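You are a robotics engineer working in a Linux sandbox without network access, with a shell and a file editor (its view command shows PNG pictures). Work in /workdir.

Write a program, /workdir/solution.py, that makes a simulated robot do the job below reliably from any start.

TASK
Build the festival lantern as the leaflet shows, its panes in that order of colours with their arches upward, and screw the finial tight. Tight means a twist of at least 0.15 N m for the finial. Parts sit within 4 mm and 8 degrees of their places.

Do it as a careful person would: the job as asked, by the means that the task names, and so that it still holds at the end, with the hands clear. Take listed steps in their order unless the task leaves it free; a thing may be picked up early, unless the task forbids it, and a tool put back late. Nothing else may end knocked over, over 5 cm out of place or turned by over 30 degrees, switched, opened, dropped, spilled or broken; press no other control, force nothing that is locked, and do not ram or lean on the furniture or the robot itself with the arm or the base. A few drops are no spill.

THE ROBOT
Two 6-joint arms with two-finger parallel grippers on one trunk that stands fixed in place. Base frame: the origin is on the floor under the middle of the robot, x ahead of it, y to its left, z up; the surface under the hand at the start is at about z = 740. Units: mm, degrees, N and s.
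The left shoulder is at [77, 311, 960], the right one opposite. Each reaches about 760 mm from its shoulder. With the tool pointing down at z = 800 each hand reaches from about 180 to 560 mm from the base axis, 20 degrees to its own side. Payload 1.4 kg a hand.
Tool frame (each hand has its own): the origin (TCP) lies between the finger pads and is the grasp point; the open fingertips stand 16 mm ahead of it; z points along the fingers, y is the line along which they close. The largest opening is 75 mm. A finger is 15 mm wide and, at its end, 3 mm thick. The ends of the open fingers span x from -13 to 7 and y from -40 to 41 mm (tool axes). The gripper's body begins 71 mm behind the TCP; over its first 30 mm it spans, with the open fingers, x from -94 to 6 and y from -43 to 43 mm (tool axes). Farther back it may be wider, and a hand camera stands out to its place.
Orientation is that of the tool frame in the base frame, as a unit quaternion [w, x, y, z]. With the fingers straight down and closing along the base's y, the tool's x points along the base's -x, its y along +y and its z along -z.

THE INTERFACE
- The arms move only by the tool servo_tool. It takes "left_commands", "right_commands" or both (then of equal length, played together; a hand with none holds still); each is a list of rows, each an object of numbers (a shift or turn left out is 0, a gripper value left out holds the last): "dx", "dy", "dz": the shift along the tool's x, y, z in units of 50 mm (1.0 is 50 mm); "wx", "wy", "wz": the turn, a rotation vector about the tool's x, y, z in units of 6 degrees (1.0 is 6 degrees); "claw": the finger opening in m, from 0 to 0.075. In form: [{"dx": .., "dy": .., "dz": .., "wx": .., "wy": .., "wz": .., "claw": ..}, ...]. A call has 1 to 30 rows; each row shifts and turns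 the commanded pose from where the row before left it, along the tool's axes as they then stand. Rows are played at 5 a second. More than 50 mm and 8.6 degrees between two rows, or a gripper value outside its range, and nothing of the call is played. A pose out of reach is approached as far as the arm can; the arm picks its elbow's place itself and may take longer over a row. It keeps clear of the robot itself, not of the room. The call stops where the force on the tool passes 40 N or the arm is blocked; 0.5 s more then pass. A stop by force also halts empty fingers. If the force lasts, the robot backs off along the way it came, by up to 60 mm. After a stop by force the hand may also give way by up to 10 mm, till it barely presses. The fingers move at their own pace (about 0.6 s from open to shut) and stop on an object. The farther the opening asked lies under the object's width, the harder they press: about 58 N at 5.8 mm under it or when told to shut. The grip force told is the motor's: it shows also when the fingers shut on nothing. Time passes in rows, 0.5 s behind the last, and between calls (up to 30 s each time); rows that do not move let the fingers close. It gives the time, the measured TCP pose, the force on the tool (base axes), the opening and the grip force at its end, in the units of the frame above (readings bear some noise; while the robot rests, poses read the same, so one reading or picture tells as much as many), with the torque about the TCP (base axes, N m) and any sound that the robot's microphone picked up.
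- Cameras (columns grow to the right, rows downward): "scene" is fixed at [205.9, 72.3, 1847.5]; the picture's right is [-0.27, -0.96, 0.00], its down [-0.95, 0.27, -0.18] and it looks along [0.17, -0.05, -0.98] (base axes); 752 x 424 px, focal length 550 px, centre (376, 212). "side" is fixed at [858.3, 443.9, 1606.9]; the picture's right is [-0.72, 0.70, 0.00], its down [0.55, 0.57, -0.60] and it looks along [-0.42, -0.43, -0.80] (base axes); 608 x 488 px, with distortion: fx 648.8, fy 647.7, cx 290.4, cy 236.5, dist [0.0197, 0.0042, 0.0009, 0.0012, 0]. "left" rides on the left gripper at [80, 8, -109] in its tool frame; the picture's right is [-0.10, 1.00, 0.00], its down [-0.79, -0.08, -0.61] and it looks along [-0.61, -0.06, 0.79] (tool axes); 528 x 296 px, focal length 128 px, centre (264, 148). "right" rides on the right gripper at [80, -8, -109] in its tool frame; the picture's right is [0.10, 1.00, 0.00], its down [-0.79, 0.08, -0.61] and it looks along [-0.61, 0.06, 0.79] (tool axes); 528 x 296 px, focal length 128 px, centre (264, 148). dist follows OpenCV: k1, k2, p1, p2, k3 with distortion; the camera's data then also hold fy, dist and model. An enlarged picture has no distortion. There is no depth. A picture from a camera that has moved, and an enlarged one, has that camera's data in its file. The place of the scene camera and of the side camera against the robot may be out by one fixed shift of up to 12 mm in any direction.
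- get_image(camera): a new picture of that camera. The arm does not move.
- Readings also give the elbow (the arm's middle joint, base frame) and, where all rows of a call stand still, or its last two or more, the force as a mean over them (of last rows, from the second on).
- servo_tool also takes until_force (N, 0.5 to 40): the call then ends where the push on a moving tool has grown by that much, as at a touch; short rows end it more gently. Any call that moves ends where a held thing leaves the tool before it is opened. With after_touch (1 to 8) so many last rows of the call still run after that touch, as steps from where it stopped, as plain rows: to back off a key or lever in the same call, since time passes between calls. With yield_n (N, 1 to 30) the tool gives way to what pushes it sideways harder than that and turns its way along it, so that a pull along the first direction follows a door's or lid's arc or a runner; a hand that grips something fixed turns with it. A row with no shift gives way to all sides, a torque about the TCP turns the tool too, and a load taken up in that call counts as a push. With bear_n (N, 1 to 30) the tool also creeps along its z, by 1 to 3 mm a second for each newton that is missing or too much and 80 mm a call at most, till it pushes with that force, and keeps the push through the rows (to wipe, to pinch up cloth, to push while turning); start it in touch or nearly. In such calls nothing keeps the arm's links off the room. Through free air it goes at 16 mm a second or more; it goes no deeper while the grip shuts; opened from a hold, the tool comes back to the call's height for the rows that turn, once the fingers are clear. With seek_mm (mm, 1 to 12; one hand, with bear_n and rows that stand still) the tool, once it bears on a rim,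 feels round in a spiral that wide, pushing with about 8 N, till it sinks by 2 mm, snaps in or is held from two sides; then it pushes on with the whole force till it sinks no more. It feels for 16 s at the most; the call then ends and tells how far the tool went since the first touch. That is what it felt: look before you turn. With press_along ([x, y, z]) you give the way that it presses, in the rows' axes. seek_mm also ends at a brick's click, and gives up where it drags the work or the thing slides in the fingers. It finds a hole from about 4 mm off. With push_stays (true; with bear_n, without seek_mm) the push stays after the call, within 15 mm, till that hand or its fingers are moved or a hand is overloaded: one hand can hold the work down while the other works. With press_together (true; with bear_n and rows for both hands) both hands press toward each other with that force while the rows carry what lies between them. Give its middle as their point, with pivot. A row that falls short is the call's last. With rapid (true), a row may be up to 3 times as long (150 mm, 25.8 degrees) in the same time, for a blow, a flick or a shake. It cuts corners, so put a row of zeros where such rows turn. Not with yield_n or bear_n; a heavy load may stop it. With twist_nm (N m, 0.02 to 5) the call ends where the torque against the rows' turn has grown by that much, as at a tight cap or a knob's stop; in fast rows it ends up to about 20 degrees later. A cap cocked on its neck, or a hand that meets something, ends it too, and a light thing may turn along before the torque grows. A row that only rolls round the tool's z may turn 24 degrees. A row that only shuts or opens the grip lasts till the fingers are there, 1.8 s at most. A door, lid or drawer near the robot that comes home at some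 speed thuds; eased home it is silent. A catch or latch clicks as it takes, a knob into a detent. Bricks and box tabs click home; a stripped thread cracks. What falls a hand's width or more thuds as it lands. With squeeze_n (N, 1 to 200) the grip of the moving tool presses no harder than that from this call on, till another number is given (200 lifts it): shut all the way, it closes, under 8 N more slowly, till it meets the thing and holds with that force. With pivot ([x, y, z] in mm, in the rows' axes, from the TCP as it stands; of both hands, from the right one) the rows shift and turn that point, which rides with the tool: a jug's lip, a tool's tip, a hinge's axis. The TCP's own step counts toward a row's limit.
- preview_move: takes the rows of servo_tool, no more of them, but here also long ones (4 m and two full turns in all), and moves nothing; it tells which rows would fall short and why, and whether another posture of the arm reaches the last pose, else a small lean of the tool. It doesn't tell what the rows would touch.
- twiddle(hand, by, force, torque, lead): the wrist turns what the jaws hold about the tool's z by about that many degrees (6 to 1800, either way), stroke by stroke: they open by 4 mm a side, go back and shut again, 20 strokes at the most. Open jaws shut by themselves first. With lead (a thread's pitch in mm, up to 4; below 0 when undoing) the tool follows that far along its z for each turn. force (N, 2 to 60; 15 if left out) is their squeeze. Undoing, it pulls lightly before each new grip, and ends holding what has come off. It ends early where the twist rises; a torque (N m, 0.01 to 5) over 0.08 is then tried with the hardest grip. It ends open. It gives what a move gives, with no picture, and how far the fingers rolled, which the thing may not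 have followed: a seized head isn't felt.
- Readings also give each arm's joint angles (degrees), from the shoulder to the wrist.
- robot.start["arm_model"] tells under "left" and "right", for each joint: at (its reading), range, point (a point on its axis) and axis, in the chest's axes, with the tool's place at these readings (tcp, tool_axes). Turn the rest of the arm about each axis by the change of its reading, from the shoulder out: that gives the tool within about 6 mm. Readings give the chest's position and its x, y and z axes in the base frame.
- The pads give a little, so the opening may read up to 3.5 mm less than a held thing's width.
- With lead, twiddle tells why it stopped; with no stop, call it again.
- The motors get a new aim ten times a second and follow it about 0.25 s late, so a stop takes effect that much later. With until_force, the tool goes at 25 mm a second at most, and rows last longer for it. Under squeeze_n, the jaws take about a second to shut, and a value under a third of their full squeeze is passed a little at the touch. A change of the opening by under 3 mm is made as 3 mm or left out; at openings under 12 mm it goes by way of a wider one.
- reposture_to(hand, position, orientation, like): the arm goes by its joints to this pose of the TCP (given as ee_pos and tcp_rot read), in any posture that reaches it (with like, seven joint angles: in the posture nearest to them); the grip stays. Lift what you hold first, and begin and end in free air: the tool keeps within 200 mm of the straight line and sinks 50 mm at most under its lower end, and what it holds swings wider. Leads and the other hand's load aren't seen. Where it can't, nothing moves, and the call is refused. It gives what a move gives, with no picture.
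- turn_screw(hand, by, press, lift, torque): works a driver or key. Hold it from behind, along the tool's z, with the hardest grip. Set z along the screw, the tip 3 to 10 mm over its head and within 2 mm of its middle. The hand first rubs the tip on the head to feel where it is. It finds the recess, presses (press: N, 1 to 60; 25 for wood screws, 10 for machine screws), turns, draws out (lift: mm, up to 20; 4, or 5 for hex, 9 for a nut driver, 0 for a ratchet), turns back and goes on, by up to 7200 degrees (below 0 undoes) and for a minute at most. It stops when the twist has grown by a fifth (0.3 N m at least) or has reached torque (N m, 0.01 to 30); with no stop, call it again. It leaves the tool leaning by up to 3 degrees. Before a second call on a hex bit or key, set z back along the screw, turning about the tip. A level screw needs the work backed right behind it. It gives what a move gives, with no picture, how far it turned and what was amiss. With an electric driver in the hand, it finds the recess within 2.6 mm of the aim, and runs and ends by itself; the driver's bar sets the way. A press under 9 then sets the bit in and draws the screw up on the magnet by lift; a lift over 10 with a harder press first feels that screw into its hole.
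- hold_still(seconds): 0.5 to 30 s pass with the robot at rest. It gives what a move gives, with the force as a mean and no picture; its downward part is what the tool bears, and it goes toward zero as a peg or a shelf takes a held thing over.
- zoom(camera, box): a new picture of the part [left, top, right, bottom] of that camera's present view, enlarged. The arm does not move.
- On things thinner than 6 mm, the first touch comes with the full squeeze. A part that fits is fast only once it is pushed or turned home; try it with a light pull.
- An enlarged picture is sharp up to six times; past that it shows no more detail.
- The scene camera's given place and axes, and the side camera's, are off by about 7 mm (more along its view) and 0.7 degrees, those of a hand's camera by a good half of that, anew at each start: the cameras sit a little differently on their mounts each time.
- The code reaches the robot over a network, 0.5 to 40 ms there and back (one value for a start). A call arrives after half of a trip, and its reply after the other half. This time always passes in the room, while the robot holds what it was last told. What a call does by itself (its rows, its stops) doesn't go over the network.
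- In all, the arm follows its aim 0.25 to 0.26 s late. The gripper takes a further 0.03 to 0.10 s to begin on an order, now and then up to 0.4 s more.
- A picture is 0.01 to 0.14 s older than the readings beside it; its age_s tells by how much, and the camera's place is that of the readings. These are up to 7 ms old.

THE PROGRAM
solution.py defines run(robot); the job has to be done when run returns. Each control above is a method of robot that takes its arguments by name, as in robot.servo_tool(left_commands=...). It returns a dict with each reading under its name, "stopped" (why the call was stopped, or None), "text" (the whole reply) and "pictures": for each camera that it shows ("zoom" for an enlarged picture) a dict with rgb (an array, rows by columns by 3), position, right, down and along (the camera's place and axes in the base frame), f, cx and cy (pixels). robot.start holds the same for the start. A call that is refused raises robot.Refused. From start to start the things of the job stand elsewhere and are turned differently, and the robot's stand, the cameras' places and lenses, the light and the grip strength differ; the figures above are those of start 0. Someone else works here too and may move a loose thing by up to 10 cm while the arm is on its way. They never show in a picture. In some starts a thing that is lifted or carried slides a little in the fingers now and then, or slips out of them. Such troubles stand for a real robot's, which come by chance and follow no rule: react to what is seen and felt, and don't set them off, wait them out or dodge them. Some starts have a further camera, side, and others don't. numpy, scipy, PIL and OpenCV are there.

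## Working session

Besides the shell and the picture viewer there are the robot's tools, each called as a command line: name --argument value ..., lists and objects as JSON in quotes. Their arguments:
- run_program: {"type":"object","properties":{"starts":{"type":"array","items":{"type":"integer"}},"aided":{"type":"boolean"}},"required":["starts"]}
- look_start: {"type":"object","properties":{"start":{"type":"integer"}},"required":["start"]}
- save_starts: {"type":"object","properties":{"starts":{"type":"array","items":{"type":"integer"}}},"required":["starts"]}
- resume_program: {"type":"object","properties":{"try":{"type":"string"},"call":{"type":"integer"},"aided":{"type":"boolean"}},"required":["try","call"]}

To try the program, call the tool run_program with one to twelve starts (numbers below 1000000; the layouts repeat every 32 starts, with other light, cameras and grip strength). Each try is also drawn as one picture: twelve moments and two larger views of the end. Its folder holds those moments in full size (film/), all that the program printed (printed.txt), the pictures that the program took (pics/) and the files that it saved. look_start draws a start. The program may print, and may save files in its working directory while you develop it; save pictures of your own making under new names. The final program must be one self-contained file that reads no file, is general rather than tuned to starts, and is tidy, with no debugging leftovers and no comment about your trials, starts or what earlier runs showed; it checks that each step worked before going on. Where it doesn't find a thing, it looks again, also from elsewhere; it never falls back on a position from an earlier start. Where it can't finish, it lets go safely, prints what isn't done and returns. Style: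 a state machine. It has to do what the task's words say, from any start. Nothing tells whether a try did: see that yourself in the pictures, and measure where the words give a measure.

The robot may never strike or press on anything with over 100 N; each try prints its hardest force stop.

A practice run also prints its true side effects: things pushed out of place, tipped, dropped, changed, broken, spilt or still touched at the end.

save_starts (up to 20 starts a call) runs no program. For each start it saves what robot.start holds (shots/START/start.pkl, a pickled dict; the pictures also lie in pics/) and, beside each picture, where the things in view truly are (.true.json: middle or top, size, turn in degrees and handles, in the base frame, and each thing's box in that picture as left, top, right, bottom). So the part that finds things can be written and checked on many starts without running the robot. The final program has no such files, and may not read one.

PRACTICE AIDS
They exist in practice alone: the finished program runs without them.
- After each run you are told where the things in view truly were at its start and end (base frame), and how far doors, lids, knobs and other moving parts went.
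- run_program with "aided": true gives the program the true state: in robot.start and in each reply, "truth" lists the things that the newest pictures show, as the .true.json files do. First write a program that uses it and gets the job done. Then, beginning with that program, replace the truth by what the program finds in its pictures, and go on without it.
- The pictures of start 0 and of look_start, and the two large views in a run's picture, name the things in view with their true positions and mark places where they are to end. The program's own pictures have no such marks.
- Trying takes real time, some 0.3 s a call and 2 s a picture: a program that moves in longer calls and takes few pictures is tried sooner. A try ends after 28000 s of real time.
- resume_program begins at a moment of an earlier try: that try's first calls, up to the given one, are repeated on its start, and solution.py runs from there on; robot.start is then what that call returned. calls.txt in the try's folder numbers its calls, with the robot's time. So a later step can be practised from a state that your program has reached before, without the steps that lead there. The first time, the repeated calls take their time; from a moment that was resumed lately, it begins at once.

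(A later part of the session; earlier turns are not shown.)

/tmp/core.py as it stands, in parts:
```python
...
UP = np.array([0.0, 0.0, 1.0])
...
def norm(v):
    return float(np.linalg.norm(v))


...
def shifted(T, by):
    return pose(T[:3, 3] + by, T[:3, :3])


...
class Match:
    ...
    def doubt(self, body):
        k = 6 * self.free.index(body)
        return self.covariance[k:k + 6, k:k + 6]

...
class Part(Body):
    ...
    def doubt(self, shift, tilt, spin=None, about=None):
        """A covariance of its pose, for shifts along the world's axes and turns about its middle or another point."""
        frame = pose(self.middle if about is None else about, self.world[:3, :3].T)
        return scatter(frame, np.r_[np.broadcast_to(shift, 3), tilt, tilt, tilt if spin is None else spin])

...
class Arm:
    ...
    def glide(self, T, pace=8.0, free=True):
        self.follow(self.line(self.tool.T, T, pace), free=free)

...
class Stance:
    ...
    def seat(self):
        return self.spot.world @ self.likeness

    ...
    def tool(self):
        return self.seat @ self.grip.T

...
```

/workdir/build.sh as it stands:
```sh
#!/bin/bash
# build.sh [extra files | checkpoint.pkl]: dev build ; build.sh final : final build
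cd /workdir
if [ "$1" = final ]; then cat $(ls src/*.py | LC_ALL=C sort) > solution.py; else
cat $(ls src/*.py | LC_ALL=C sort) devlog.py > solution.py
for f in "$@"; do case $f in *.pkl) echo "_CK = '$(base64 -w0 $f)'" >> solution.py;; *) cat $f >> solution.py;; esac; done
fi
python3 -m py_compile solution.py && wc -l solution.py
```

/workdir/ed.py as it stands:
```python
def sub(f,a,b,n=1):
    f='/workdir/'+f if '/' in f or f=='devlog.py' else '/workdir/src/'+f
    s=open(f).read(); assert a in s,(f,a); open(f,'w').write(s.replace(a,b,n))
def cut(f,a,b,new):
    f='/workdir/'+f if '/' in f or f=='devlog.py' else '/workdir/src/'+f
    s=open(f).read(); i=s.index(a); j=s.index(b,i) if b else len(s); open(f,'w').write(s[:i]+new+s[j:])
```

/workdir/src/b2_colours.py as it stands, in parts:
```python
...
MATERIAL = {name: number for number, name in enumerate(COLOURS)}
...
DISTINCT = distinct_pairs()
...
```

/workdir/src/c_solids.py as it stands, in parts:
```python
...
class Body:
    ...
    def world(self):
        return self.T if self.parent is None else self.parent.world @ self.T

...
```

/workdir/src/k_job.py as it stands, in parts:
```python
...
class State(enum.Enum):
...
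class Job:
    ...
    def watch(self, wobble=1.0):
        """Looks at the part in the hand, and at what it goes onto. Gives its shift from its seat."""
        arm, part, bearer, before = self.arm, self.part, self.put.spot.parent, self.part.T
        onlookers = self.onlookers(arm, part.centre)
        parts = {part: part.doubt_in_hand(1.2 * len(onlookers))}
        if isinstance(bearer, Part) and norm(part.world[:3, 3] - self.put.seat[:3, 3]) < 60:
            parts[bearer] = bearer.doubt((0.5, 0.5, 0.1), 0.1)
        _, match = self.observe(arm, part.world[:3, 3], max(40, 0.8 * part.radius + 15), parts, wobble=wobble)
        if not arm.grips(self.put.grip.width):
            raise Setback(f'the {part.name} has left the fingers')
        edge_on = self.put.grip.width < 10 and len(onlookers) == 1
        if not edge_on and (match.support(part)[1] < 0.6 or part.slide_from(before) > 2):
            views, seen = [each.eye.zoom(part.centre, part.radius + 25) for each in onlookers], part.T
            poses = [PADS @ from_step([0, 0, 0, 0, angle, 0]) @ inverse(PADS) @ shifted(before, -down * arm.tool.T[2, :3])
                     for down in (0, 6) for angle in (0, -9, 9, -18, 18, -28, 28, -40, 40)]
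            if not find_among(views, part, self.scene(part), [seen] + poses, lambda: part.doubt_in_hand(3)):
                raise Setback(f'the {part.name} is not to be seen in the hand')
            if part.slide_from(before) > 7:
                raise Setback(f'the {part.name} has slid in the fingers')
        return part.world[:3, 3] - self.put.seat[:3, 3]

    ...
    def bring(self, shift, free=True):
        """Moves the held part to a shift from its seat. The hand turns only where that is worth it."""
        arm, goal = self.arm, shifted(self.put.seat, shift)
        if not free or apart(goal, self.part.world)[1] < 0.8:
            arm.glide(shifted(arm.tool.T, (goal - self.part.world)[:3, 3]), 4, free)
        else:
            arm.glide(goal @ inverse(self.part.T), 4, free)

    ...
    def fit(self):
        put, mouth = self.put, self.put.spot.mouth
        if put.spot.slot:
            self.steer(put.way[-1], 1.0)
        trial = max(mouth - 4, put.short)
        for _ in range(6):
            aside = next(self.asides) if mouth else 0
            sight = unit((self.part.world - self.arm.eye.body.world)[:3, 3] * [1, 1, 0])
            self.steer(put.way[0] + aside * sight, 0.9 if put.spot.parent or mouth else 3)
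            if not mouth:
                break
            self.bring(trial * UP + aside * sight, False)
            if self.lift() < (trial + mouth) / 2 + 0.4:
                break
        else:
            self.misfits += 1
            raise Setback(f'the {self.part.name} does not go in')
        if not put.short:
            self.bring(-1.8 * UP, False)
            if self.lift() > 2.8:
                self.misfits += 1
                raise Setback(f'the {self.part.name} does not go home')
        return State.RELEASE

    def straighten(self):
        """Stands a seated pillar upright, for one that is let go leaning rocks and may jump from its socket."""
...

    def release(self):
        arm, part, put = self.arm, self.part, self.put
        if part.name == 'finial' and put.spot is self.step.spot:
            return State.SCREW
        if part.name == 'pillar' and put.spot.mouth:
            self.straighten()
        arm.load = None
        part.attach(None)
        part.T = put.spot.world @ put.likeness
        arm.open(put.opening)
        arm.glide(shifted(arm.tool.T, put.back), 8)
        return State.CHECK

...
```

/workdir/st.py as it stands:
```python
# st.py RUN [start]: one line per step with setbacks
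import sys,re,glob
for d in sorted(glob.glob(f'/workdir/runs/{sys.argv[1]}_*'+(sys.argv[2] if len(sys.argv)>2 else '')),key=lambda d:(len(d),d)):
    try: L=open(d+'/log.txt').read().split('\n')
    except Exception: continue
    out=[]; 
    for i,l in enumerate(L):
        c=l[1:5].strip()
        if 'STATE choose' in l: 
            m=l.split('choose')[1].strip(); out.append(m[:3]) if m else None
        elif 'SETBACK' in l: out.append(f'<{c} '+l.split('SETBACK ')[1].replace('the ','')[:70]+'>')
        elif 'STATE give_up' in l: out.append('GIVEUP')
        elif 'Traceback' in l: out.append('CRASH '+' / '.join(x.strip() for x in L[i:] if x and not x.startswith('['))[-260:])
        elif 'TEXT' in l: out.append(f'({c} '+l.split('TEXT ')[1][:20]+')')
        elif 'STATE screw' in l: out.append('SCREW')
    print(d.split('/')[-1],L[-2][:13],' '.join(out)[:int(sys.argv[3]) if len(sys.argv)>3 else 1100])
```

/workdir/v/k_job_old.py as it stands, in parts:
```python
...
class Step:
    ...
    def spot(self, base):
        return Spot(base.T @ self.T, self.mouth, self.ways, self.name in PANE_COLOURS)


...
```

resume_program --try "019_start1" --call 423 --aided true

```text
start 1: the program ran to its end; ended at 829 s after 575 calls; force stops 0; side effects: lantern bead is still touched; picture: runs/027_start1/film.png
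truly, at the start (base frame, mm): lantern pillar middle [365.0, 165.0, 802.0], turned -90.0 degrees; lantern pane middle [365.0, 292.0, 792.0], turned -90.0 degrees; lantern pillar middle [440.0, 165.0, 802.0], turned -90.0 degrees; lantern pane middle [440.0, 372.0, 792.0], turned -90.0 degrees; lantern pillar middle [515.0, 165.0, 802.0], turned -90.0 degrees; lantern pane middle [440.0, 292.0, 792.0], turned -90.0 degrees; lantern pillar middle [365.0, 220.0, 802.0], turned -90.0 degrees; lantern pane middle [515.0, 372.0, 792.0], turned -90.0 degrees; lantern pillar middle [440.0, 220.0, 802.0], turned -90.0 degrees; lantern pane middle [515.0, 292.0, 792.0], turned -90.0 degrees; lantern pillar middle [515.0, 220.0, 802.0], turned -90.0 degrees; lantern pane middle [365.0, 372.0, 792.0], turned -90.0 degrees; candle holder middle [267.0, -12.0, 757.0], turned 91.0 degrees; battery candle middle [245.0, -304.0, 770.0], turned -90.0 degrees; roof ring middle [519.0, -204.0, 755.0], turned 5.0 degrees; lantern dome middle [474.0, -363.0, 794.0], turned -86.0 degrees
truly, at the end (base frame, mm): lantern pillar middle [522.0, -13.0, 818.0], turned -118.0 degrees; lantern pane middle [437.0, 70.0, 808.0], turned 30.0 degrees; lantern pillar middle [522.0, 53.0, 818.0], turned -120.0 degrees; lantern pane middle [522.0, 19.0, 808.0], turned 90.0 degrees; lantern pillar middle [465.0, 86.0, 818.0], turned -114.0 degrees; lantern pane middle [494.0, 70.0, 808.0], turned -29.0 degrees; lantern pillar middle [465.0, -46.0, 818.0], turned -131.0 degrees; lantern pane middle [495.0, -29.0, 808.0], turned -150.0 degrees; lantern pillar middle [408.0, -13.0, 818.0], turned -118.0 degrees; lantern pane middle [408.0, 21.0, 808.0], turned 90.0 degrees; lantern pillar middle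 [408.0, 53.0, 818.0], turned -118.0 degrees; lantern pane middle [437.0, -30.0, 808.0], turned 151.0 degrees; candle holder middle [465.0, 20.0, 773.0], turned 141.0 degrees; battery candle middle [465.0, 21.0, 799.0], turned -162.0 degrees; roof ring middle [465.0, 20.0, 861.0], turned 90.0 degrees; lantern dome middle [465.0, 19.0, 905.0], turned -32.0 degrees
Not done: bead, finial
```

```bash
cd /workdir && python3 st.py 027 1 3000; ls runs/027_start1/ck* | tr '\n' ' ' | sed 's/runs\/027_start1\///g'
```

```text
027_start1 [ 998  828.7] pil pin gre blu blu gre <755 fetch left arm was stopped: stopped in row 4 (left hand): held thing l> pin rin dom <938 carry bead is not to be seen in hand> <946 carry bead is not to be seen in hand> <952 carry bead is not to be seen in hand> <958 carry bead is not to be seen in hand> <966 carry bead is not to be seen in hand> <974 carry bead is not to be seen in hand> <980 carry bead is not to be seen in hand> <986 carry bead is not to be seen in hand> <992 carry bead is not to be seen in hand> <998 carry bead is not to be seen in hand> GIVEUP
ck0423_choose.pkl ck0423_fetch.pkl ck0447_fit.pkl ck0485_choose.pkl ck0485_fetch.pkl ck0504_fit.pkl ck0548_choose.pkl ck0548_fetch.pkl ck0570_fit.pkl ck0622_choose.pkl ck0622_fetch.pkl ck0645_fit.pkl ck0685_choose.pkl ck0685_fetch.pkl ck0707_fit.pkl ck0743_choose.pkl ck0743_fetch.pkl ck0755_recover.pkl ck0757_fetch.pkl ck0780_fit.pkl ck0808_choose.pkl ck0808_fetch.pkl ck0837_fit.pkl ck0865_choose.pkl ck0865_fetch.pkl ck0887_fit.pkl ck0913_choose.pkl ck0913_fetch.pkl ck0938_recover.pkl ck0946_recover.pkl ck0952_recover.pkl ck0958_recover.pkl ck0966_recover.pkl ck0974_recover.pkl ck0980_recover.pkl ck0986_recover.pkl ck0992_recover.pkl 
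```

View /workdir/runs/027_start1/film.png

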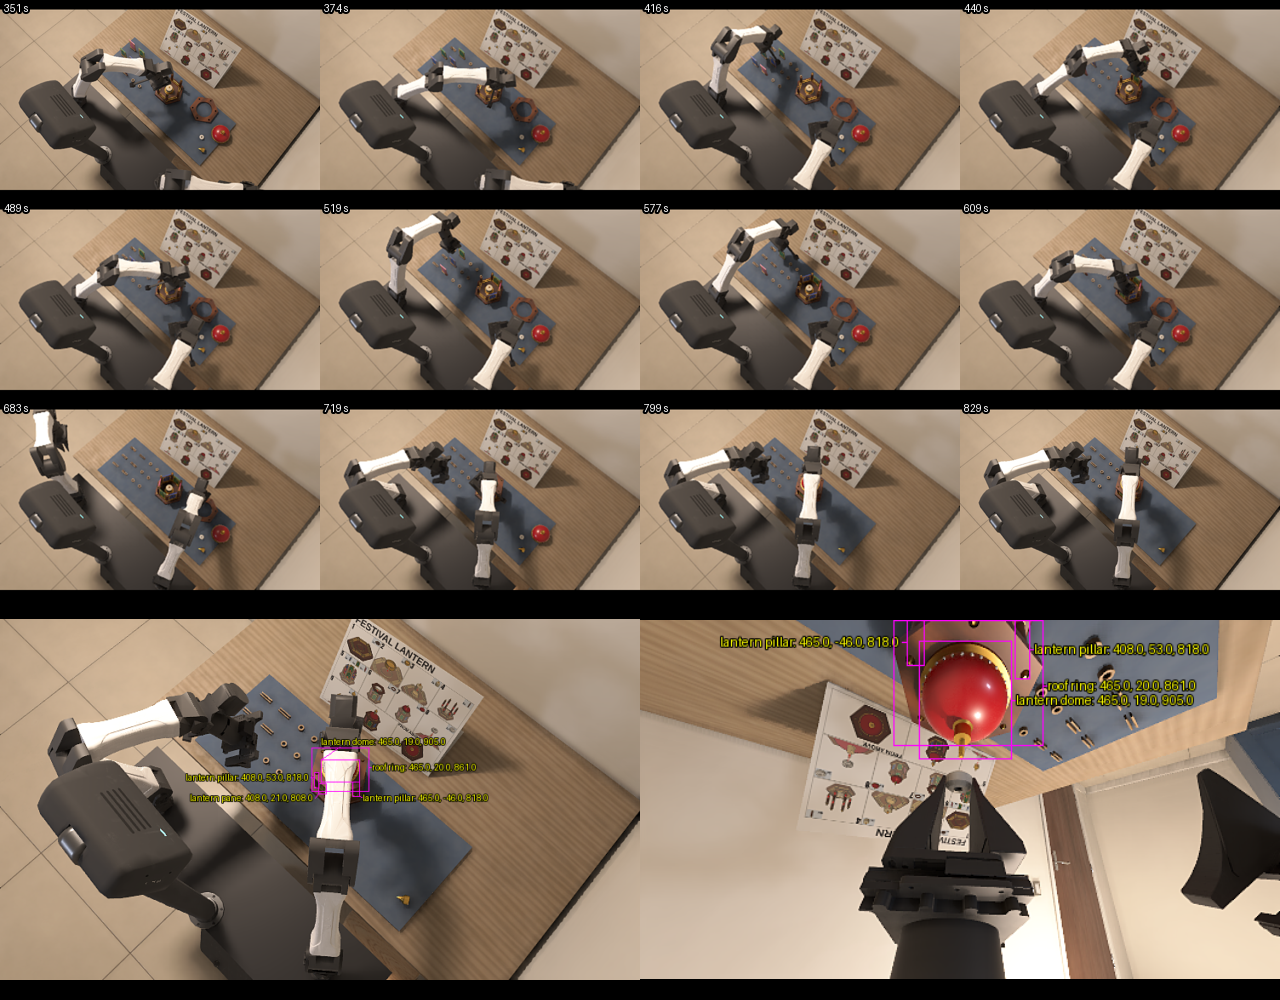

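```bash
cd /workdir && awk -F'[][ ]+' '$2>=808 && $2<=946' runs/027_start1/log.txt | grep -v "play\|^.\{14\} obs" | cut -c1-210 | head -90
```

```text
[ 808  666.3]       pink [-28.61  49.35  16.07] ax[-0.03 -0.02] | est-true [-0.63 -0.67  0.07] tilt 0 moved [ 0.04  0.    0.    0.01 -0.01  0.38] sup 48/0.80
[ 808  666.3] STATE choose pink
[ 808  666.3] STATE plan ring
[ 808  666.3]    take r at [  54. -224.    0.] tilt25 w25.2 c0.7 q[20. 43. 98. 16. 96. 14.] | put r at [  0.  -0. 106.] tilt25 w25.2 c4.3 q[ 40.  35.  83.  46.  70. -47.]
[ 808  666.3] STATE fetch ring
[ 812  679.7]       ring [  54.02 -223.8     0.25] ax[-0.06  0.06] | est-true [0.01 0.21 0.25] tilt 0 moved [ 0.21  0.34  0.11  0.02 -0.01  0.08] sup 363/0.93
[ 814  679.7]       ring [  54.01 -223.87    0.23] ax[-0.07  0.08] | est-true [0.   0.14 0.23] tilt 0 moved [-0.12  0.04  0.1  -0.01  0.01 -0.1 ] sup 381/0.93
[ 817  682.6]       ring [  53.81 -223.92    0.31] ax[-0.09 -0.03] | est-true [-0.2   0.08  0.31] tilt 0 moved [-0.25  0.16  0.17  0.07 -0.08  0.05] sup 428/0.98
[ 820  684.9]       ring [  53.86 -223.9     0.3 ] ax[-0.09  0.03] | est-true [-0.15  0.1   0.3 ] tilt 0 moved [-0.11  0.22  0.17 -0.05  0.04 -0.02] sup 408/0.93
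[ 823  686.3]       ring [  53.91 -223.78    0.32] ax[-0.15  0.03] | est-true [-0.11  0.22  0.32] tilt 0 moved [-0.06  0.31  0.2  -0.03 -0.05 -0.03] sup 382/0.87
[ 828  691.4]       ring [  51.89 -224.03   20.24] ax[-0.02  0.13] | est-true [-0.12 -0.01  0.24] tilt 0 moved [-0.62  0.38 -0.09 -0.14  0.   -0.27] sup 449/0.90
[ 828  691.4] STATE carry ring
[ 837  702.6]       ring [ -3.71  -2.91 140.39] ax[0.57 0.67] | est-true [-0.65  0.16  0.39] tilt 1 moved [-0.15  0.16  0.19 -0.02 -0.03  0.09] sup 576/0.73
[ 837  702.6] STATE fit ring
[ 841  707.2]       ring [ -0.43   1.36 124.42] ax[0.26 0.02] | est-true [-1.41  0.36  1.42] tilt 0 moved [ 0.06  0.1   0.02  0.02 -0.04  0.1 ] sup 548/0.75
[ 845  709.3]       ring [  0.83  -0.43 126.06] ax[0.2  0.03] | est-true [-1.15 -0.42  1.06] tilt 0 moved [ 0.01  0.01  0.01  0.03 -0.01  0.01] sup 559/0.75
[ 849  711.5]       ring [  0.61  -0.54 125.49] ax[0.26 0.01] | est-true [-1.36  0.46  0.49] tilt 0 moved [ 0.01 -0.   -0.   -0.02 -0.02  0.04] sup 580/0.75
[ 853  713.8]       ring [ -0.7    1.43 119.5 ] ax[ 0.11 -0.18] | est-true [-0.68  0.41  0.5 ] tilt 0 moved [-0.05  0.12  0.11  0.02 -0.01 -0.  ] sup 535/0.73
[ 857  716.5]       ring [ -0.16   1.94 106.72] ax[-0.32 -0.05] | est-true [-1.2  -0.07  0.72] tilt 0 moved [-0.02 -0.11 -0.09  0.04  0.24 -0.02] sup 523/0.75
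[ 857  716.5] STATE release ring
[ 859  720.6] STATE check ring
[ 862  720.6]       ring [ -0.29   0.6  106.52] ax[-0.23 -0.03] | est-true [-0.32 -0.4   0.52] tilt 0 moved [ 0.5   0.18  0.45 -0.18  0.08 -0.16] sup 530/0.83
[ 865  720.6]       ring [ -0.11   0.42 106.22] ax[-0.14 -0.07] | est-true [-0.12 -0.58  0.22] tilt 0 moved [ 0.59 -0.16  0.14 -0.11  0.   -0.07] sup 521/0.82
[ 865  720.6] STATE choose ring
[ 865  720.6] STATE plan dome
[ 865  720.6]    take r at [  10. -383.    1.] tilt31 w17.6 c0.5 q[ -9.  21. 120.   8.  90.   0.] | put r at [ -0.   0. 111.] tilt30 w17.6 c1.1 q[39. 34. 74. 43. 89. -1.]
[ 865  720.6] STATE fetch dome
[ 868  728.0]       dome [  11.33 -383.08    0.56] ax[-1.75 -0.11] | est-true [ 0.96 -0.17  0.54] tilt 0 moved [ 1.5   0.37  0.01  0.1  -1.07  5.69] sup 137/0.73
[ 870  728.0]       dome [   9.95 -383.29    1.35] ax[-1.5   0.04] | est-true [-0.23 -0.26  1.34] tilt 0 moved [-0.71 -0.21  0.03 -0.13  0.26 -0.02] sup 155/0.74
[ 873  730.3]       dome [   9.65 -384.22    1.17] ax[-1.67  0.41] | est-true [-0.66 -0.9   1.15] tilt 0 moved [-0.63 -0.82  0.03 -0.38 -0.12 -0.09] sup 187/0.77
[ 876  732.4]       dome [   9.55 -383.73    1.27] ax[-1.82  0.27] | est-true [-0.88 -0.52  1.25] tilt 0 moved [ 0.18  0.43 -0.05  0.12 -0.17  0.01] sup 193/0.75
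[ 881  737.4]       dome [   9.02 -384.45   20.29] ax[-1.36  0.64] | est-true [-1.05  0.05  1.27] tilt 0 moved [-0.34  0.18 -0.3   0.15  0.26 -0.  ] sup 207/0.67
[ 881  737.4] STATE carry dome
[ 885  743.2]       dome [ -2.97  -1.16 136.87] ax[0.23 0.53] | est-true [-0.79 -1.74  0.87] tilt 2 moved [-0.29  0.11  0.08  0.16  0.47 -0.  ] sup 245/0.47
[ 885  743.2]       ring [  0.19  -0.06 106.24] ax[-0.16 -0.07] | est-true [ 0.18 -1.06  0.24] tilt 0 moved [ 0.06 -0.03  0.03 -0.02  0.01  0.06] sup 330/0.80
[ 887  743.2] STATE fit dome
[ 891  748.1]       dome [ -0.12  -0.73 122.38] ax[-0.19 -0.06] | est-true [-0.28 -0.77  1.38] tilt 0 moved [ 0.04 -0.08  0.91 -0.11 -0.22 -0.  ] sup 220/0.44
[ 891  748.1]       ring [  0.22   0.05 106.27] ax[-0.15 -0.06] | est-true [ 0.2  -0.95  0.27] tilt 0 moved [-0.02  0.23  0.03  0.02 -0.   -0.01] sup 303/0.76
[ 897  752.8]       dome [  0.43  -0.32 113.35] ax[-0.5  -0.36] | est-true [-0.97 -0.6   1.34] tilt 0 moved [-0.22  0.06  0.07 -0.05 -0.24 -0.  ] sup 226/0.43
[ 897  752.8]       ring [  0.2    0.08 106.29] ax[-0.15 -0.07] | est-true [ 0.19 -0.93  0.29] tilt 0 moved [ 0.01  0.08  0.02 -0.01 -0.01 -0.04] sup 311/0.85
[ 903  757.4]       dome [  3.62   2.86 112.67] ax[-1.18 -0.99] | est-true [-1.31 -1.92  0.66] tilt 0 moved [-0.76  0.4  -0.09  0.31  0.67  0.  ] sup 250/0.47
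[ 903  757.4]       ring [  2.91   2.71 106.41] ax[-0.07 -0.07] | est-true [-0.1  -1.29 -0.59] tilt 0 moved [ 0.63 -2.39  0.11  0.07 -0.04 -0.04] sup 284/0.79
[ 905  757.4] STATE release dome
[ 907  763.9] STATE check dome
[ 910  763.9]       dome [  0.35  -0.04 111.6 ] ax[-0.98 -0.49] | est-true [-0.42  0.58  0.59] tilt 0 moved [-3.65  0.85  0.2  -0.59 -0.81  0.54] sup 213/0.53
[ 913  763.9]       dome [ -0.01  -0.6  111.44] ax[-0.24 -0.08] | est-true [-0.2   0.34  0.44] tilt 0 moved [-2.69  0.39  0.04 -0.14 -0.09 -0.01] sup 261/0.57
[ 913  763.9] STATE choose dome
[ 913  763.9] STATE plan bead
[ 913  763.9]    take r at [ -76. -318.    1.] tilt37 w25.2 c1.4 q[ -1.  15. 153. -23.  86. -10.] | put r at [ -0.  -1. 179.] tilt30 w25.2 c11.7 q[39. 33. 72. 46. 89. -1.]
[ 913  763.9] STATE fetch bead
[ 916  771.9]       bead [ -78.13 -318.71    0.97] ax[0.8  0.27] moved [-2.18 -0.33  0.13  1.58  7.51  6.68] sup 73/0.97
[ 918  771.9]       bead [ -77.06 -318.3    -0.01] ax[0.02 0.  ] moved [-0.13  0.2  -0.01  0.    0.02  0.  ] sup 82/0.94
[ 921  774.6]       bead [ -77.16 -318.5    -0.01] ax[ 0.02 -0.  ] moved [-0.11 -0.2  -0.01  0.    0.02  0.  ] sup 97/0.95
[ 924  776.9]       bead [ -76.98 -318.21    0.  ] ax[0.01 0.01] moved [ 0.22  0.28  0.   -0.    0.01 -0.  ] sup 83/0.74
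[ 927  778.3]       bead [ -77.09 -318.39   -0.04] ax[0.02 0.  ] moved [-0.14 -0.17 -0.04 -0.    0.02 -0.  ] sup 74/0.74
[ 932  783.8]       bead [ -75.97 -318.08   19.93] ax[ 0.14 -0.02] moved [-0.    0.04  0.06 -0.    0.09  0.  ] sup 50/0.64
[ 932  783.8] STATE carry bead
[ 936  789.2]       bead [  1.91   3.06 219.67] ax[-0.36 -0.05] moved [-0.11  0.01  0.14 -0.01 -0.08  0.  ] sup 18/0.23
[ 936  789.2]       dome [  0.46  -0.81 111.47] ax[-0.28 -0.1 ] | est-true [0.24 0.11 0.47] tilt 0 moved [-0.22 -0.26  0.03 -0.03 -0.04  0.  ] sup 148/0.67
[ 938  789.2] SETBACK carry the bead is not to be seen in the hand
[ 938  789.2] PRINT Setback: the bead is not to be seen in the hand
[ 938  789.2] STATE recover bead
[ 938  789.2] STATE recover bead
[ 940  793.8] STATE plan bead
[ 940  793.8] STATE carry bead
[ 944  795.5]       bead [  1.03  -0.34 221.59] ax[-1.27 -0.57] moved [ 0.1   0.    0.21 -0.   -1.14 -0.  ] sup 18/0.23
[ 944  795.5]       dome [  0.57  -0.89 111.5 ] ax[-0.32 -0.11] | est-true [0.32 0.03 0.5 ] tilt 0 moved [ 0.28 -0.06  0.03 -0.02 -0.02  0.  ] sup 148/0.68
[ 946  795.5] SETBACK carry the bead is not to be seen in the hand
[ 946  795.5] PRINT Setback: the bead is not to be seen in the hand
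[ 946  795.5] STATE recover bead
[ 946  795.5] STATE recover bead
[ 946  795.5] STATE plan bead
[ 946  795.5] STATE carry bead
```

```bash
cd /workdir && awk -F'[][ ]+' '$2>=925 && $2<=946' runs/027_start1/log.txt | cut -c1-200 | head -40; awk -F'[][ ]+' '$2>=748 && $2<=757' runs/027_start1/log.txt | cut -c1-230 | head -30; cat tile.py | head -20
```

```text
[ 925  778.3]    play r n2 claw None  tcp [ -82.94 -319.19   20.2 ] err [ 0.02 -0.18  1.75] 0.42 F [ 0.2  0.4 -0.5] M [0.03 0.03 0.02] gap 40.8
[ 927  778.3]  obs259 r tcp [ -83.09 -319.09   20.1 ] d [ 0.17  0.11  0.02  0.01  0.01 -0.04] sup 209/0.80 0.5s
[ 927  778.3]       bead [ -77.09 -318.39   -0.04] ax[0.02 0.  ] moved [-0.14 -0.17 -0.04 -0.    0.02 -0.  ] sup 74/0.74
[ 928  781.3]    play r n6 claw 0 {'squeeze_n': 30.0} tcp [ -82.98 -319.11   19.97] err [ 0.12 -0.18  1.65] 0.25 F [-0.1 -0.8 -0.3] M [-0.01 -0.01 -0.05] gap 23.6
[ 929  782.3]    play r n2 claw None  tcp [ -82.43 -319.88   23.25] err [-0.08 -0.95  0.45] 0.35 F [ 0.5 -0.7 -0.9] M [-0.03 -0.02  0.  ] gap 23.6
[ 930  783.8]    play r n5 claw None  tcp [ -81.69 -319.13   40.23] err [ 0.55 -0.34  0.46] 0.40 F [ 0.4 -0.4  0. ] M [-0.06 -0.02  0.  ] gap 23.6
[ 932  783.8]  obs260 r tcp [ -81.84 -318.83   39.88] d [ 0.27  0.31  0.25  0.02  0.02 -0.02] sup 228/0.79 0.5s
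[ 932  783.8]       bead [ -75.97 -318.08   19.93] ax[ 0.14 -0.02] moved [-0.    0.04  0.06 -0.    0.09  0.  ] sup 50/0.64
[ 932  783.8] STATE carry bead
[ 933  789.2]    play r n20 claw None  tcp [ -2.31  -1.33 239.23] err [ 1.5  -0.87 -0.96] 0.42 F [0.3 0.4 0.2] M [-0.04  0.01  0.01] gap 23.6
[ 936  789.2]  obs261 r tcp [ -3.2    0.02 239.43] d [-0.04  1.61 -0.22 -0.09  0.03 -0.15] sup 366/0.69 0.6s
[ 936  789.2]       bead [  1.91   3.06 219.67] ax[-0.36 -0.05] moved [-0.11  0.01  0.14 -0.01 -0.08  0.  ] sup 18/0.23
[ 936  789.2]       dome [  0.46  -0.81 111.47] ax[-0.28 -0.1 ] | est-true [0.24 0.11 0.47] tilt 0 moved [-0.22 -0.26  0.03 -0.03 -0.04  0.  ] sup 148/0.67
[ 938  789.2] SETBACK carry the bead is not to be seen in the hand
[ 938  789.2] PRINT Setback: the bead is not to be seen in the hand
[ 938  789.2] STATE recover bead
[ 938  789.2] STATE recover bead
[ 939  792.3]    play r n5 claw None  tcp [ -4.96   0.6  223.95] err [-0.93 -0.73 -0.49] 0.54 F [1.2 2.3 0.7] M [0.02 0.   0.01] gap 23.6
[ 940  793.8]    play r n5 claw None  tcp [ -3.73   1.73 240.62] err [0.33 0.52 0.94] 0.17 F [-0.3 -0.9 -0.2] M [ 0.04 -0.02  0.02] gap 23.6
[ 940  793.8] STATE plan bead
[ 940  793.8] STATE carry bead
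[ 941  795.5]    play r n4 claw None  tcp [ -5.29  -2.24 241.  ] err [ 0.28  0.53 -0.39] 0.58 F [0.3 1.3 0.5] M [ 0.01 -0.04  0.  ] gap 23.6
[ 944  795.5]  obs262 r tcp [ -4.16  -3.39 241.16] d [-0.42 -1.57  0.06  0.11 -0.04  0.13] sup 362/0.69 0.7s
[ 944  795.5]       bead [  1.03  -0.34 221.59] ax[-1.27 -0.57] moved [ 0.1   0.    0.21 -0.   -1.14 -0.  ] sup 18/0.23
[ 944  795.5]       dome [  0.57  -0.89 111.5 ] ax[-0.32 -0.11] | est-true [0.32 0.03 0.5 ] tilt 0 moved [ 0.28 -0.06  0.03 -0.02 -0.02  0.  ] sup 148/0.68
[ 946  795.5] SETBACK carry the bead is not to be seen in the hand
[ 946  795.5] PRINT Setback: the bead is not to be seen in the hand
[ 946  795.5] STATE recover bead
[ 946  795.5] STATE recover bead
[ 946  795.5] STATE plan bead
[ 946  795.5] STATE carry bead
[ 749  619.6]  obs212 l tcp [-100.96  281.59  121.67] d [-0.34 -0.24  0.13 -0.04 -0.12  0.08] sup 478/0.88 0.4s
[ 749  619.6]       pink [-100.11  272.01    0.  ] ax[-0.38 -0.1 ] | est-true [-0.4  -0.06  0.  ] tilt 0 moved [-0.06  0.01  0.    0.04 -0.13  0.26] sup 48/0.76
[ 750  621.6]    play l n5 claw None  tcp [-100.83  274.52   90.53] err [ 0.35  0.09 -0.11] 0.49 F [1.1 0.3 0.7] M [ 0.   -0.04  0.  ] gap 18.0
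[ 752  621.6]  obs213 l tcp [-100.81  275.43   90.43] d [ 0.89  0.03 -0.22 -0.08 -0.01 -0.06] sup 487/0.86 0.5s
[ 752  621.6]       pink [-100.13  271.98    0.01] ax[-0.27 -0.05] | est-true [-0.33 -0.06  0.01] tilt 0 moved [-0.02 -0.03  0.01 -0.04  0.11  0.23] sup 55/0.75
[ 753  624.2]    play l n6 claw 0 {'squeeze_n': 30.0} tcp [-101.5   274.62   89.79] err [-0.34 -0.71 -0.82] 0.45 F [0.  0.5 0.4] M [ 0.02  0.03 -0.02] gap 3.2
[ 754  625.8]    play l n5 claw None  tcp [-101.04  274.26  105.09] err [ 0.57 -0.18 -1.56] 0.27 F [-0.5 -0.2 -1.4] M [ 0.06  0.03 -0.04] gap 3.2
[ 755  626.9]    STOPPED stopped in row 4 (left hand): the held thing left the tool; the commanded pose is now the measured one
[ 755  626.9]    play l n5 claw None  tcp [-101.97  275.45  119.7 ] err [-0.21  0.49 -3.91] 0.41 F [-0.8  0.2 -0.9] M [-0.02 -0.05  0.  ] gap 0.0
[ 755  626.9] SETBACK fetch the left arm was stopped: stopped in row 4 (left hand): the held thing left the tool; the commanded pose is now the measured one
[ 755  626.9] PRINT Setback: the left arm was stopped: stopped in row 4 (left hand): the held thing left the tool; the commanded pose is now the measured one
[ 755  626.9] STATE recover pink
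[ 755  626.9] STATE recover pink
[ 755  626.9] STATE search pink
[ 757  626.9]  obs214 l tcp [-101.98  274.28  119.39] d [-0.99 -0.01  0.71 -0.01 -0.14  0.22] sup 472/0.89 0.5s
[ 757  626.9] STATE plan pink
[ 757  626.9]    take l at [-101.  273.    0.] tilt19 w4 c2.3 q[ -2.  20. 114.  51.  71. -92.] | put l at [-29.  50.  16.] tilt20 w4 c3.3 q[ 34.  37.  84.  50. 108.  63.]
[ 757  626.9] STATE fetch pink
import cv2, numpy as np, sys
# usage: tile.py out ncols scale files...
out=sys.argv[1]; nc=int(sys.argv[2]); sc=float(sys.argv[3]); ims=[]
for f in sys.argv[4:]:
    im=cv2.imread(f)
    if im is None: print('missing',f); continue
    im=cv2.resize(im,None,fx=sc,fy=sc,interpolation=cv2.INTER_AREA if sc<1 else cv2.INTER_CUBIC)
    cv2.putText(im,f.split('/')[-1][:-4][:24],(3,12),0,0.45,(0,255,0),1); ims.append(im)
H=max(i.shape[0] for i in ims); W=max(i.shape[1] for i in ims)
ims=[cv2.copyMakeBorder(i,0,H-i.shape[0],0,W-i.shape[1],0) for i in ims]
while len(ims)%nc: ims.append(ims[0]*0)
cv2.imwrite(out,np.vstack([np.hstack(ims[i:i+nc]) for i in range(0,len(ims),nc)]))
```

```bash
cd /workdir && python3 tile.py /tmp/t.png 1 1.0 runs/027_start1/o260.jpg runs/027_start1/o261.jpg runs/027_start1/o250.jpg runs/027_start1/o251.jpg; grep -n "obs25[0-2]" runs/027_start1/log.txt | cut -c1-100; awk -F'[][ ]+' '$2>=891 && $2<=907' runs/027_start1/log.txt | grep "play" | cut -c1-200; cat src/b2_colours.py | cut -c1-170
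```

```text
443:[ 891  748.1]  obs250 r tcp [ -5.48  -5.14 196.61] d [-0.3  -1.61 -0.56  0.18 -0.07  0.11] sup 8
447:[ 897  752.8]  obs251 r tcp [ -4.98  -4.8  187.59] d [-0.39 -0.72 -0.58  0.09 -0.06  0.08] sup 8
451:[ 903  757.4]  obs252 r tcp [ -2.58  -2.38 186.86] d [-0.13 -0.44 -0.54 -0.11 -0.13 -0.01] sup 8
[ 894  752.8]    play r n4 claw None  tcp [ -5.47  -4.26 186.9 ] err [-1.27 -1.53 -0.42] 0.42 F [-1.7 -1.9 -1.3] M [-0.04  0.02  0.03] gap 16.8
[ 900  757.4]    play r n2 claw None  tcp [ -2.71  -1.92 186.34] err [1.51 0.59 4.24] 0.85 F [0.5 0.7 4.5] M [0.03 0.08 0.01] gap 16.8
[ 906  762.4]    play r n3 claw 33.6  tcp [ -2.18  -1.99 186.39] err [1.91 0.99 3.74] 0.73 F [ 0.7 -0.6  1.1] M [ 0.03 -0.01 -0.01] gap 33.6
[ 907  763.9]    play r n5 claw None  tcp [ -6.9   -5.68 218.8 ] err [ 0.79 -0.02  0.48] 0.21 F [ 1.5  1.2 -0.1] M [ 0.   -0.02  0.  ] gap 33.6

# ---------------------------------------------------------------------------- colours

# Each material has two typical looks, relative to the blue mat in the same picture:
# (share, mean, deviations, correlations) of the logarithms of red / green, blue / green and green.
COLOURS = {
    'other': [(0.50, (0.160, -0.200, -0.60), (0.150, 0.150, 0.60), (-0.60, 0.00, 0.00)),
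              (0.50, (0.150, -0.200, 0.45), (0.070, 0.090, 0.35), (-0.60, 0.00, 0.00))],
    'mat': [(0.11, (0.004, -0.011, -0.61), (0.022, 0.024, 0.18), (-0.21, -0.11, 0.12)),
            (0.89, (-0.000, 0.001, -0.02), (0.018, 0.019, 0.13), (-0.24, -0.08, 0.07))],
    'table': [(0.04, (0.253, -0.346, -0.51), (0.032, 0.054, 0.23), (-0.77, 0.01, 0.02)),
              (0.96, (0.250, -0.341, 0.22), (0.021, 0.025, 0.17), (-0.46, -0.56, 0.36))],
    'board': [(0.60, (0.290, -0.400, -1.00), (0.040, 0.060, 0.30), (-0.30, 0.00, 0.00)),
              (0.40, (0.280, -0.380, -0.30), (0.040, 0.060, 0.30), (-0.30, 0.00, 0.00))],
    'wood': [(0.54, (0.520, -0.418, -0.48), (0.054, 0.063, 0.21), (-0.78, 0.46, -0.21)),
             (0.46, (0.442, -0.326, -0.26), (0.077, 0.063, 0.21), (-0.90, -0.62, 0.54))],
    'wood side': [(0.74, (0.554, -0.344, -1.16), (0.055, 0.082, 0.23), (-0.63, -0.07, -0.24)),
                  (0.26, (0.395, -0.165, -1.01), (0.103, 0.072, 0.30), (-0.76, -0.48, 0.13))],
    'bore': [(0.60, (0.540, -0.320, -2.10), (0.160, 0.150, 0.40), (-0.50, 0.30, -0.40)),
             (0.40, (0.550, -0.450, -1.40), (0.140, 0.250, 0.35), (-0.50, 0.00, 0.00))],
    'brass': [(0.84, (0.355, -0.907, 0.16), (0.046, 0.088, 0.25), (-0.82, -0.76, 0.62)),
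              (0.16, (0.059, -0.282, 0.85), (0.041, 0.191, 0.11), (-0.59, -0.08, 0.09))],
    'brass side': [(0.18, (0.841, -1.171, -1.51), (0.163, 0.263, 0.36), (0.54, -0.76, -0.84)),
                   (0.82, (0.696, -1.190, -0.86), (0.115, 0.201, 0.29), (-0.76, -0.64, 0.44))],
    'gilt': [(0.24, (0.408, -0.813, -0.51), (0.175, 0.174, 0.21), (-0.60, -0.21, 0.05)),
             (0.76, (0.359, -0.862, -0.10), (0.069, 0.181, 0.32), (-0.80, -0.65, 0.44))],
    'frame': [(0.06, (0.183, -0.413, -0.21), (0.449, 0.273, 0.44), (0.53, -0.41, 0.04)),
              (0.94, (0.316, -0.687, 0.00), (0.035, 0.097, 0.18), (-0.55, -0.41, 0.17))],
    'flame': [(0.52, (0.479, -0.949, -0.17), (0.018, 0.048, 0.21), (-0.23, -0.18, 0.02)),
              (0.48, (0.416, -0.835, 0.23), (0.045, 0.146, 0.26), (-0.67, -0.11, -0.52))],
    'stand': [(0.56, (0.293, -0.363, -0.95), (0.036, 0.054, 0.21), (-0.61, -0.16, 0.09)),
              (0.44, (0.279, -0.347, -0.61), (0.054, 0.078, 0.34), (-0.89, -0.29, 0.24))],
    'finger': [(0.92, (0.159, -0.178, -0.79), (0.032, 0.044, 0.19), (-0.55, -0.09, -0.11)),
               (0.08, (0.141, -0.183, 0.13), (0.084, 0.115, 0.34), (-0.97, 0.02, -0.07))],
    'wax': [(0.29, (0.210, -0.342, -0.11), (0.020, 0.027, 0.24), (-0.38, -0.19, 0.17)),
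            (0.71, (0.183, -0.310, 0.55), (0.019, 0.026, 0.23), (-0.48, -0.57, 0.65))],
    'bead': [(0.30, (0.146, -0.193, 0.21), (0.027, 0.044, 0.26), (-0.73, -0.04, -0.10)),
             (0.70, (0.126, -0.181, 0.70), (0.022, 0.021, 0.13), (-0.40, -0.36, 0.14))],
    'red': [(0.69, (1.286, -0.098, -0.77), (0.143, 0.052, 0.19), (0.68, -0.72, -0.46)),
            (0.31, (0.901, -0.145, -0.56), (0.246, 0.054, 0.45), (0.11, -0.83, 0.11))],
    'pink': [(0.43, (0.608, 0.074, -0.39), (0.117, 0.071, 0.19), (0.76, -0.42, -0.31)),
             (0.57, (0.669, -0.000, -0.34), (0.108, 0.088, 0.21), (0.73, -0.73, -0.50))],
    'blue': [(0.29, (-0.161, 0.447, -0.79), (0.139, 0.112, 0.18), (-0.87, 0.22, -0.24)),
             (0.71, (0.028, 0.194, -0.44), (0.085, 0.128, 0.26), (-0.80, 0.39, -0.61))],
    'green': [(0.33, (-0.545, -0.625, -0.46), (0.298, 0.103, 0.13), (0.36, 0.14, 0.30)),
              (0.67, (-0.166, -0.448, -0.28), (0.148, 0.114, 0.21), (0.03, 0.59, 0.17))],
}
USUAL_MAT = np.array([-0.05, 0.085, 4.65])
MATERIAL = {name: number for number, name in enumerate(COLOURS)}
LOOK_SHARE, LOOK_MEAN, LOOK_DEVIATION, LOOK_CORRELATION = (
    np.array([[look[k] for look in looks] for looks in COLOURS.values()]) for k in range(4))
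LOOK_SPREAD = LOOK_DEVIATION[..., None] * np.linalg.cholesky(
    np.insert(LOOK_CORRELATION, 0, 1.0, -1)[..., [[0, 1, 2], [1, 0, 3], [2, 3, 0]]])
LOOK_WHITEN = np.linalg.inv(LOOK_SPREAD)
LOOK_PEAK = np.log(LOOK_SHARE * np.linalg.det(LOOK_WHITEN)) + 2.0


def colour_of(rgb):
    """Two colour ratios and the brightness, all as logarithms."""
    logs = np.log(np.asarray(rgb, np.float32) + 6.0)
    return np.stack([logs[..., 0] - logs[..., 1], logs[..., 2] - logs[..., 1], logs[..., 1]], -1)


def mat_colour(rgb):
    """The colour of the blue mat in a picture, which serves as its white balance; None if too little shows."""
    colour = colour_of(cv2.blur(rgb, (5, 5))[::3, ::3]).reshape(-1, 3)
    blue = colour[:, 1] - colour[:, 0]
    colour = colour[(blue > -0.02) & (blue < 0.42) & (colour[:, 1] > 0.0) & (np.abs(colour[:, 2] - 4.55) < 0.55)]
    if len(colour) < 300:
        return None
    return np.median(colour[colour[:, 2] >= np.median(colour[:, 2])], 0)


def likelihood(colour, material):
    """How well colours (relative to the mat's) suit materials, as a logarithm; 0 is no better than chance."""
    off = np.einsum('...ij,...j->...i', LOOK_WHITEN[material], colour[..., None, :] - LOOK_MEAN[material])
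    return np.maximum((LOOK_PEAK[material] - 3.5 * np.log1p((off ** 2).sum(-1) / 4.0)).max(-1), 0.0)


def vote(colour, material, other):
    """From 1, where a colour speaks for a material, to -1, where it speaks for the other."""
    return np.tanh((likelihood(colour, material) - likelihood(colour, other)) / 2)


def distinct_pairs():
    """Which two materials differ enough for the edge between them to show."""
    numbers = np.arange(len(COLOURS))
    typical = LOOK_MEAN[:, :, None] + 1.5 * np.r_[np.eye(3), -np.eye(3)] @ LOOK_SPREAD.swapaxes(-1, -2)
    votes = vote(typical[:, None], numbers[:, None, None, None], numbers[:, None, None])
    clarity = (votes.mean(-1) * LOOK_SHARE[:, None]).sum(-1)
    return clarity + clarity.T > 1.5


DISTINCT = distinct_pairs()
DISTINCT[MATERIAL['table'], MATERIAL['other']] = DISTINCT[MATERIAL['other'], MATERIAL['table']] = False   # it ends anywhere
```

View /tmp/t.png

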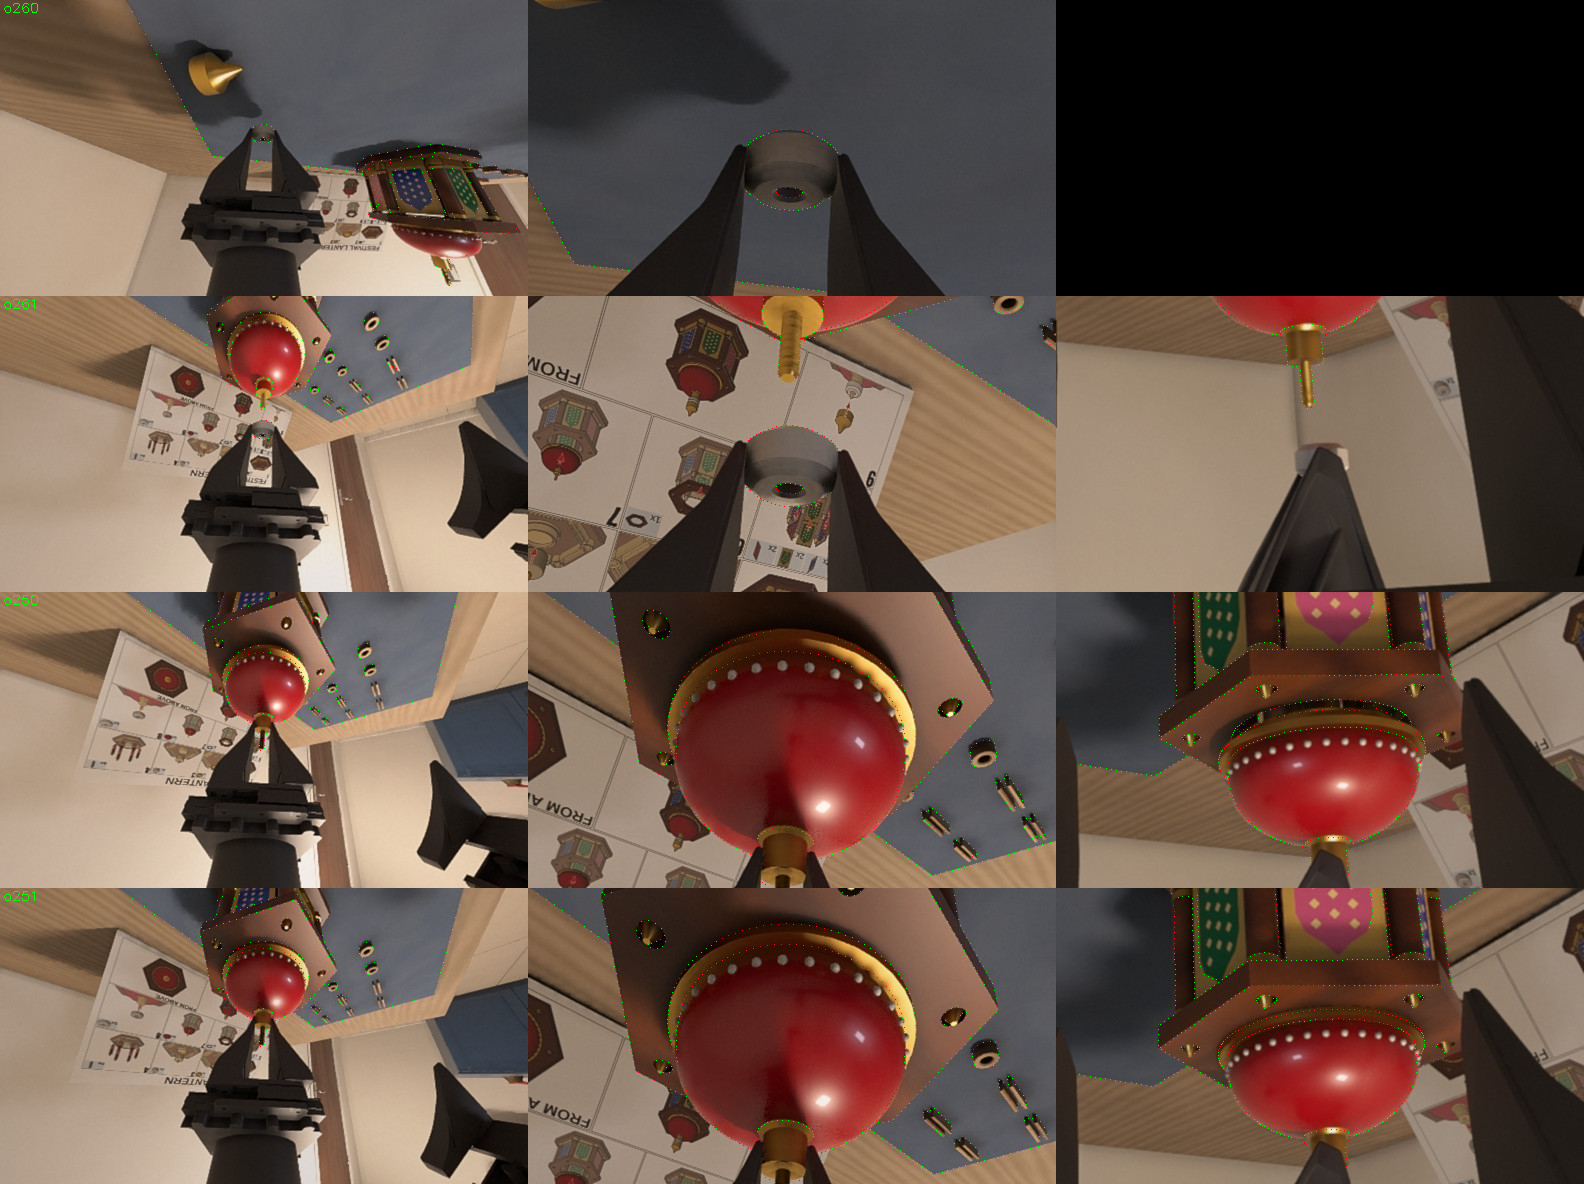

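```bash
cd /workdir && cat > /tmp/e.py <<'EOF'
from ed import *
sub('src/b2_colours.py', """DISTINCT[MATERIAL['table'], MATERIAL['other']] = DISTINCT[MATERIAL['other'], MATERIAL['table']] = False   # it ends anywhere""",
"""LIKE_THE_ROOM = [MATERIAL['table'], MATERIAL['bead']]   # the table ends anywhere, and the leaflet is white
DISTINCT[LIKE_THE_ROOM, MATERIAL['other']] = DISTINCT[MATERIAL['other'], LIKE_THE_ROOM] = False""")
sub('src/k_job.py', """        if not put.short:
            self.bring(-1.8 * UP, False)
""", """        if not put.short:
            self.bring(-1.8 * UP * (put.seat[2, 3] < 50), False)
""")
sub('src/k_job.py', """    def release(self):
        arm, part, put = self.arm, self.part, self.put
        if part.name == 'finial' and put.spot is self.step.spot:
            return State.SCREW
        if part.name == 'pillar' and put.spot.mouth:
            self.straighten()
""", """    def sway(self):
        \"\"\"How far the roof stands off the middle of the base.\"\"\"
        ring = next(part for part in self.room.parts if part.name == 'ring')
        return (ring.world - self.room.base.world)[:3, 3] * [1, 1, 0]

    def unsway(self):
        \"\"\"Moves the hand till it no longer holds the roof aside, which makes the pillars lean.\"\"\"
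        for _ in range(5):
            if norm(self.sway()) < 1.8:
                break
            self.arm.glide(shifted(self.arm.tool.T, -self.sway()), 4, False)
            self.watch(2)

    def release(self):
        arm, part, put = self.arm, self.part, self.put
        if part.name == 'finial' and put.spot is self.step.spot:
            return State.SCREW
        if part.name == 'pillar' and put.spot.mouth:
            self.straighten()
        if put.seat[2, 3] > 50:
            self.unsway()
""")
sub('src/k_job.py', """        if isinstance(bearer, Part) and norm(part.world[:3, 3] - self.put.seat[:3, 3]) < 60:
            parts[bearer] = bearer.doubt((0.5, 0.5, 0.1), 0.1)
""", """        while isinstance(bearer, Part) and norm(part.world[:3, 3] - self.put.seat[:3, 3]) < 60:
            parts[bearer] = bearer.doubt((0.7, 0.7, 0.1), 0.1)
            bearer = bearer.parent
""")
EOF
python3 /tmp/e.py && ./build.sh runs/027_start1/ck0913_choose.pkl; sed -n 134,154p src/c_solids.py
```

```text
2025 solution.py
class Body:
    """Something with a pose, given in its parent's frame, and with solids that show in pictures."""

    blur = 0.0      # by what share its size in a picture may differ from the model's

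    def __init__(self, name, solids=(), T=None, parent=None):
        self.name, self.solids, self.parent = name, list(solids), parent
        self.T = np.eye(4) if T is None else T

    @property
    def world(self):
        return self.T if self.parent is None else self.parent.world @ self.T

    def rides_on(self, other):
        return self is other or (self.parent is not None and self.parent.rides_on(other))

    def attach(self, parent):
        world = self.world
        self.parent = parent
        self.T = world if parent is None else inverse(parent.world) @ world
```

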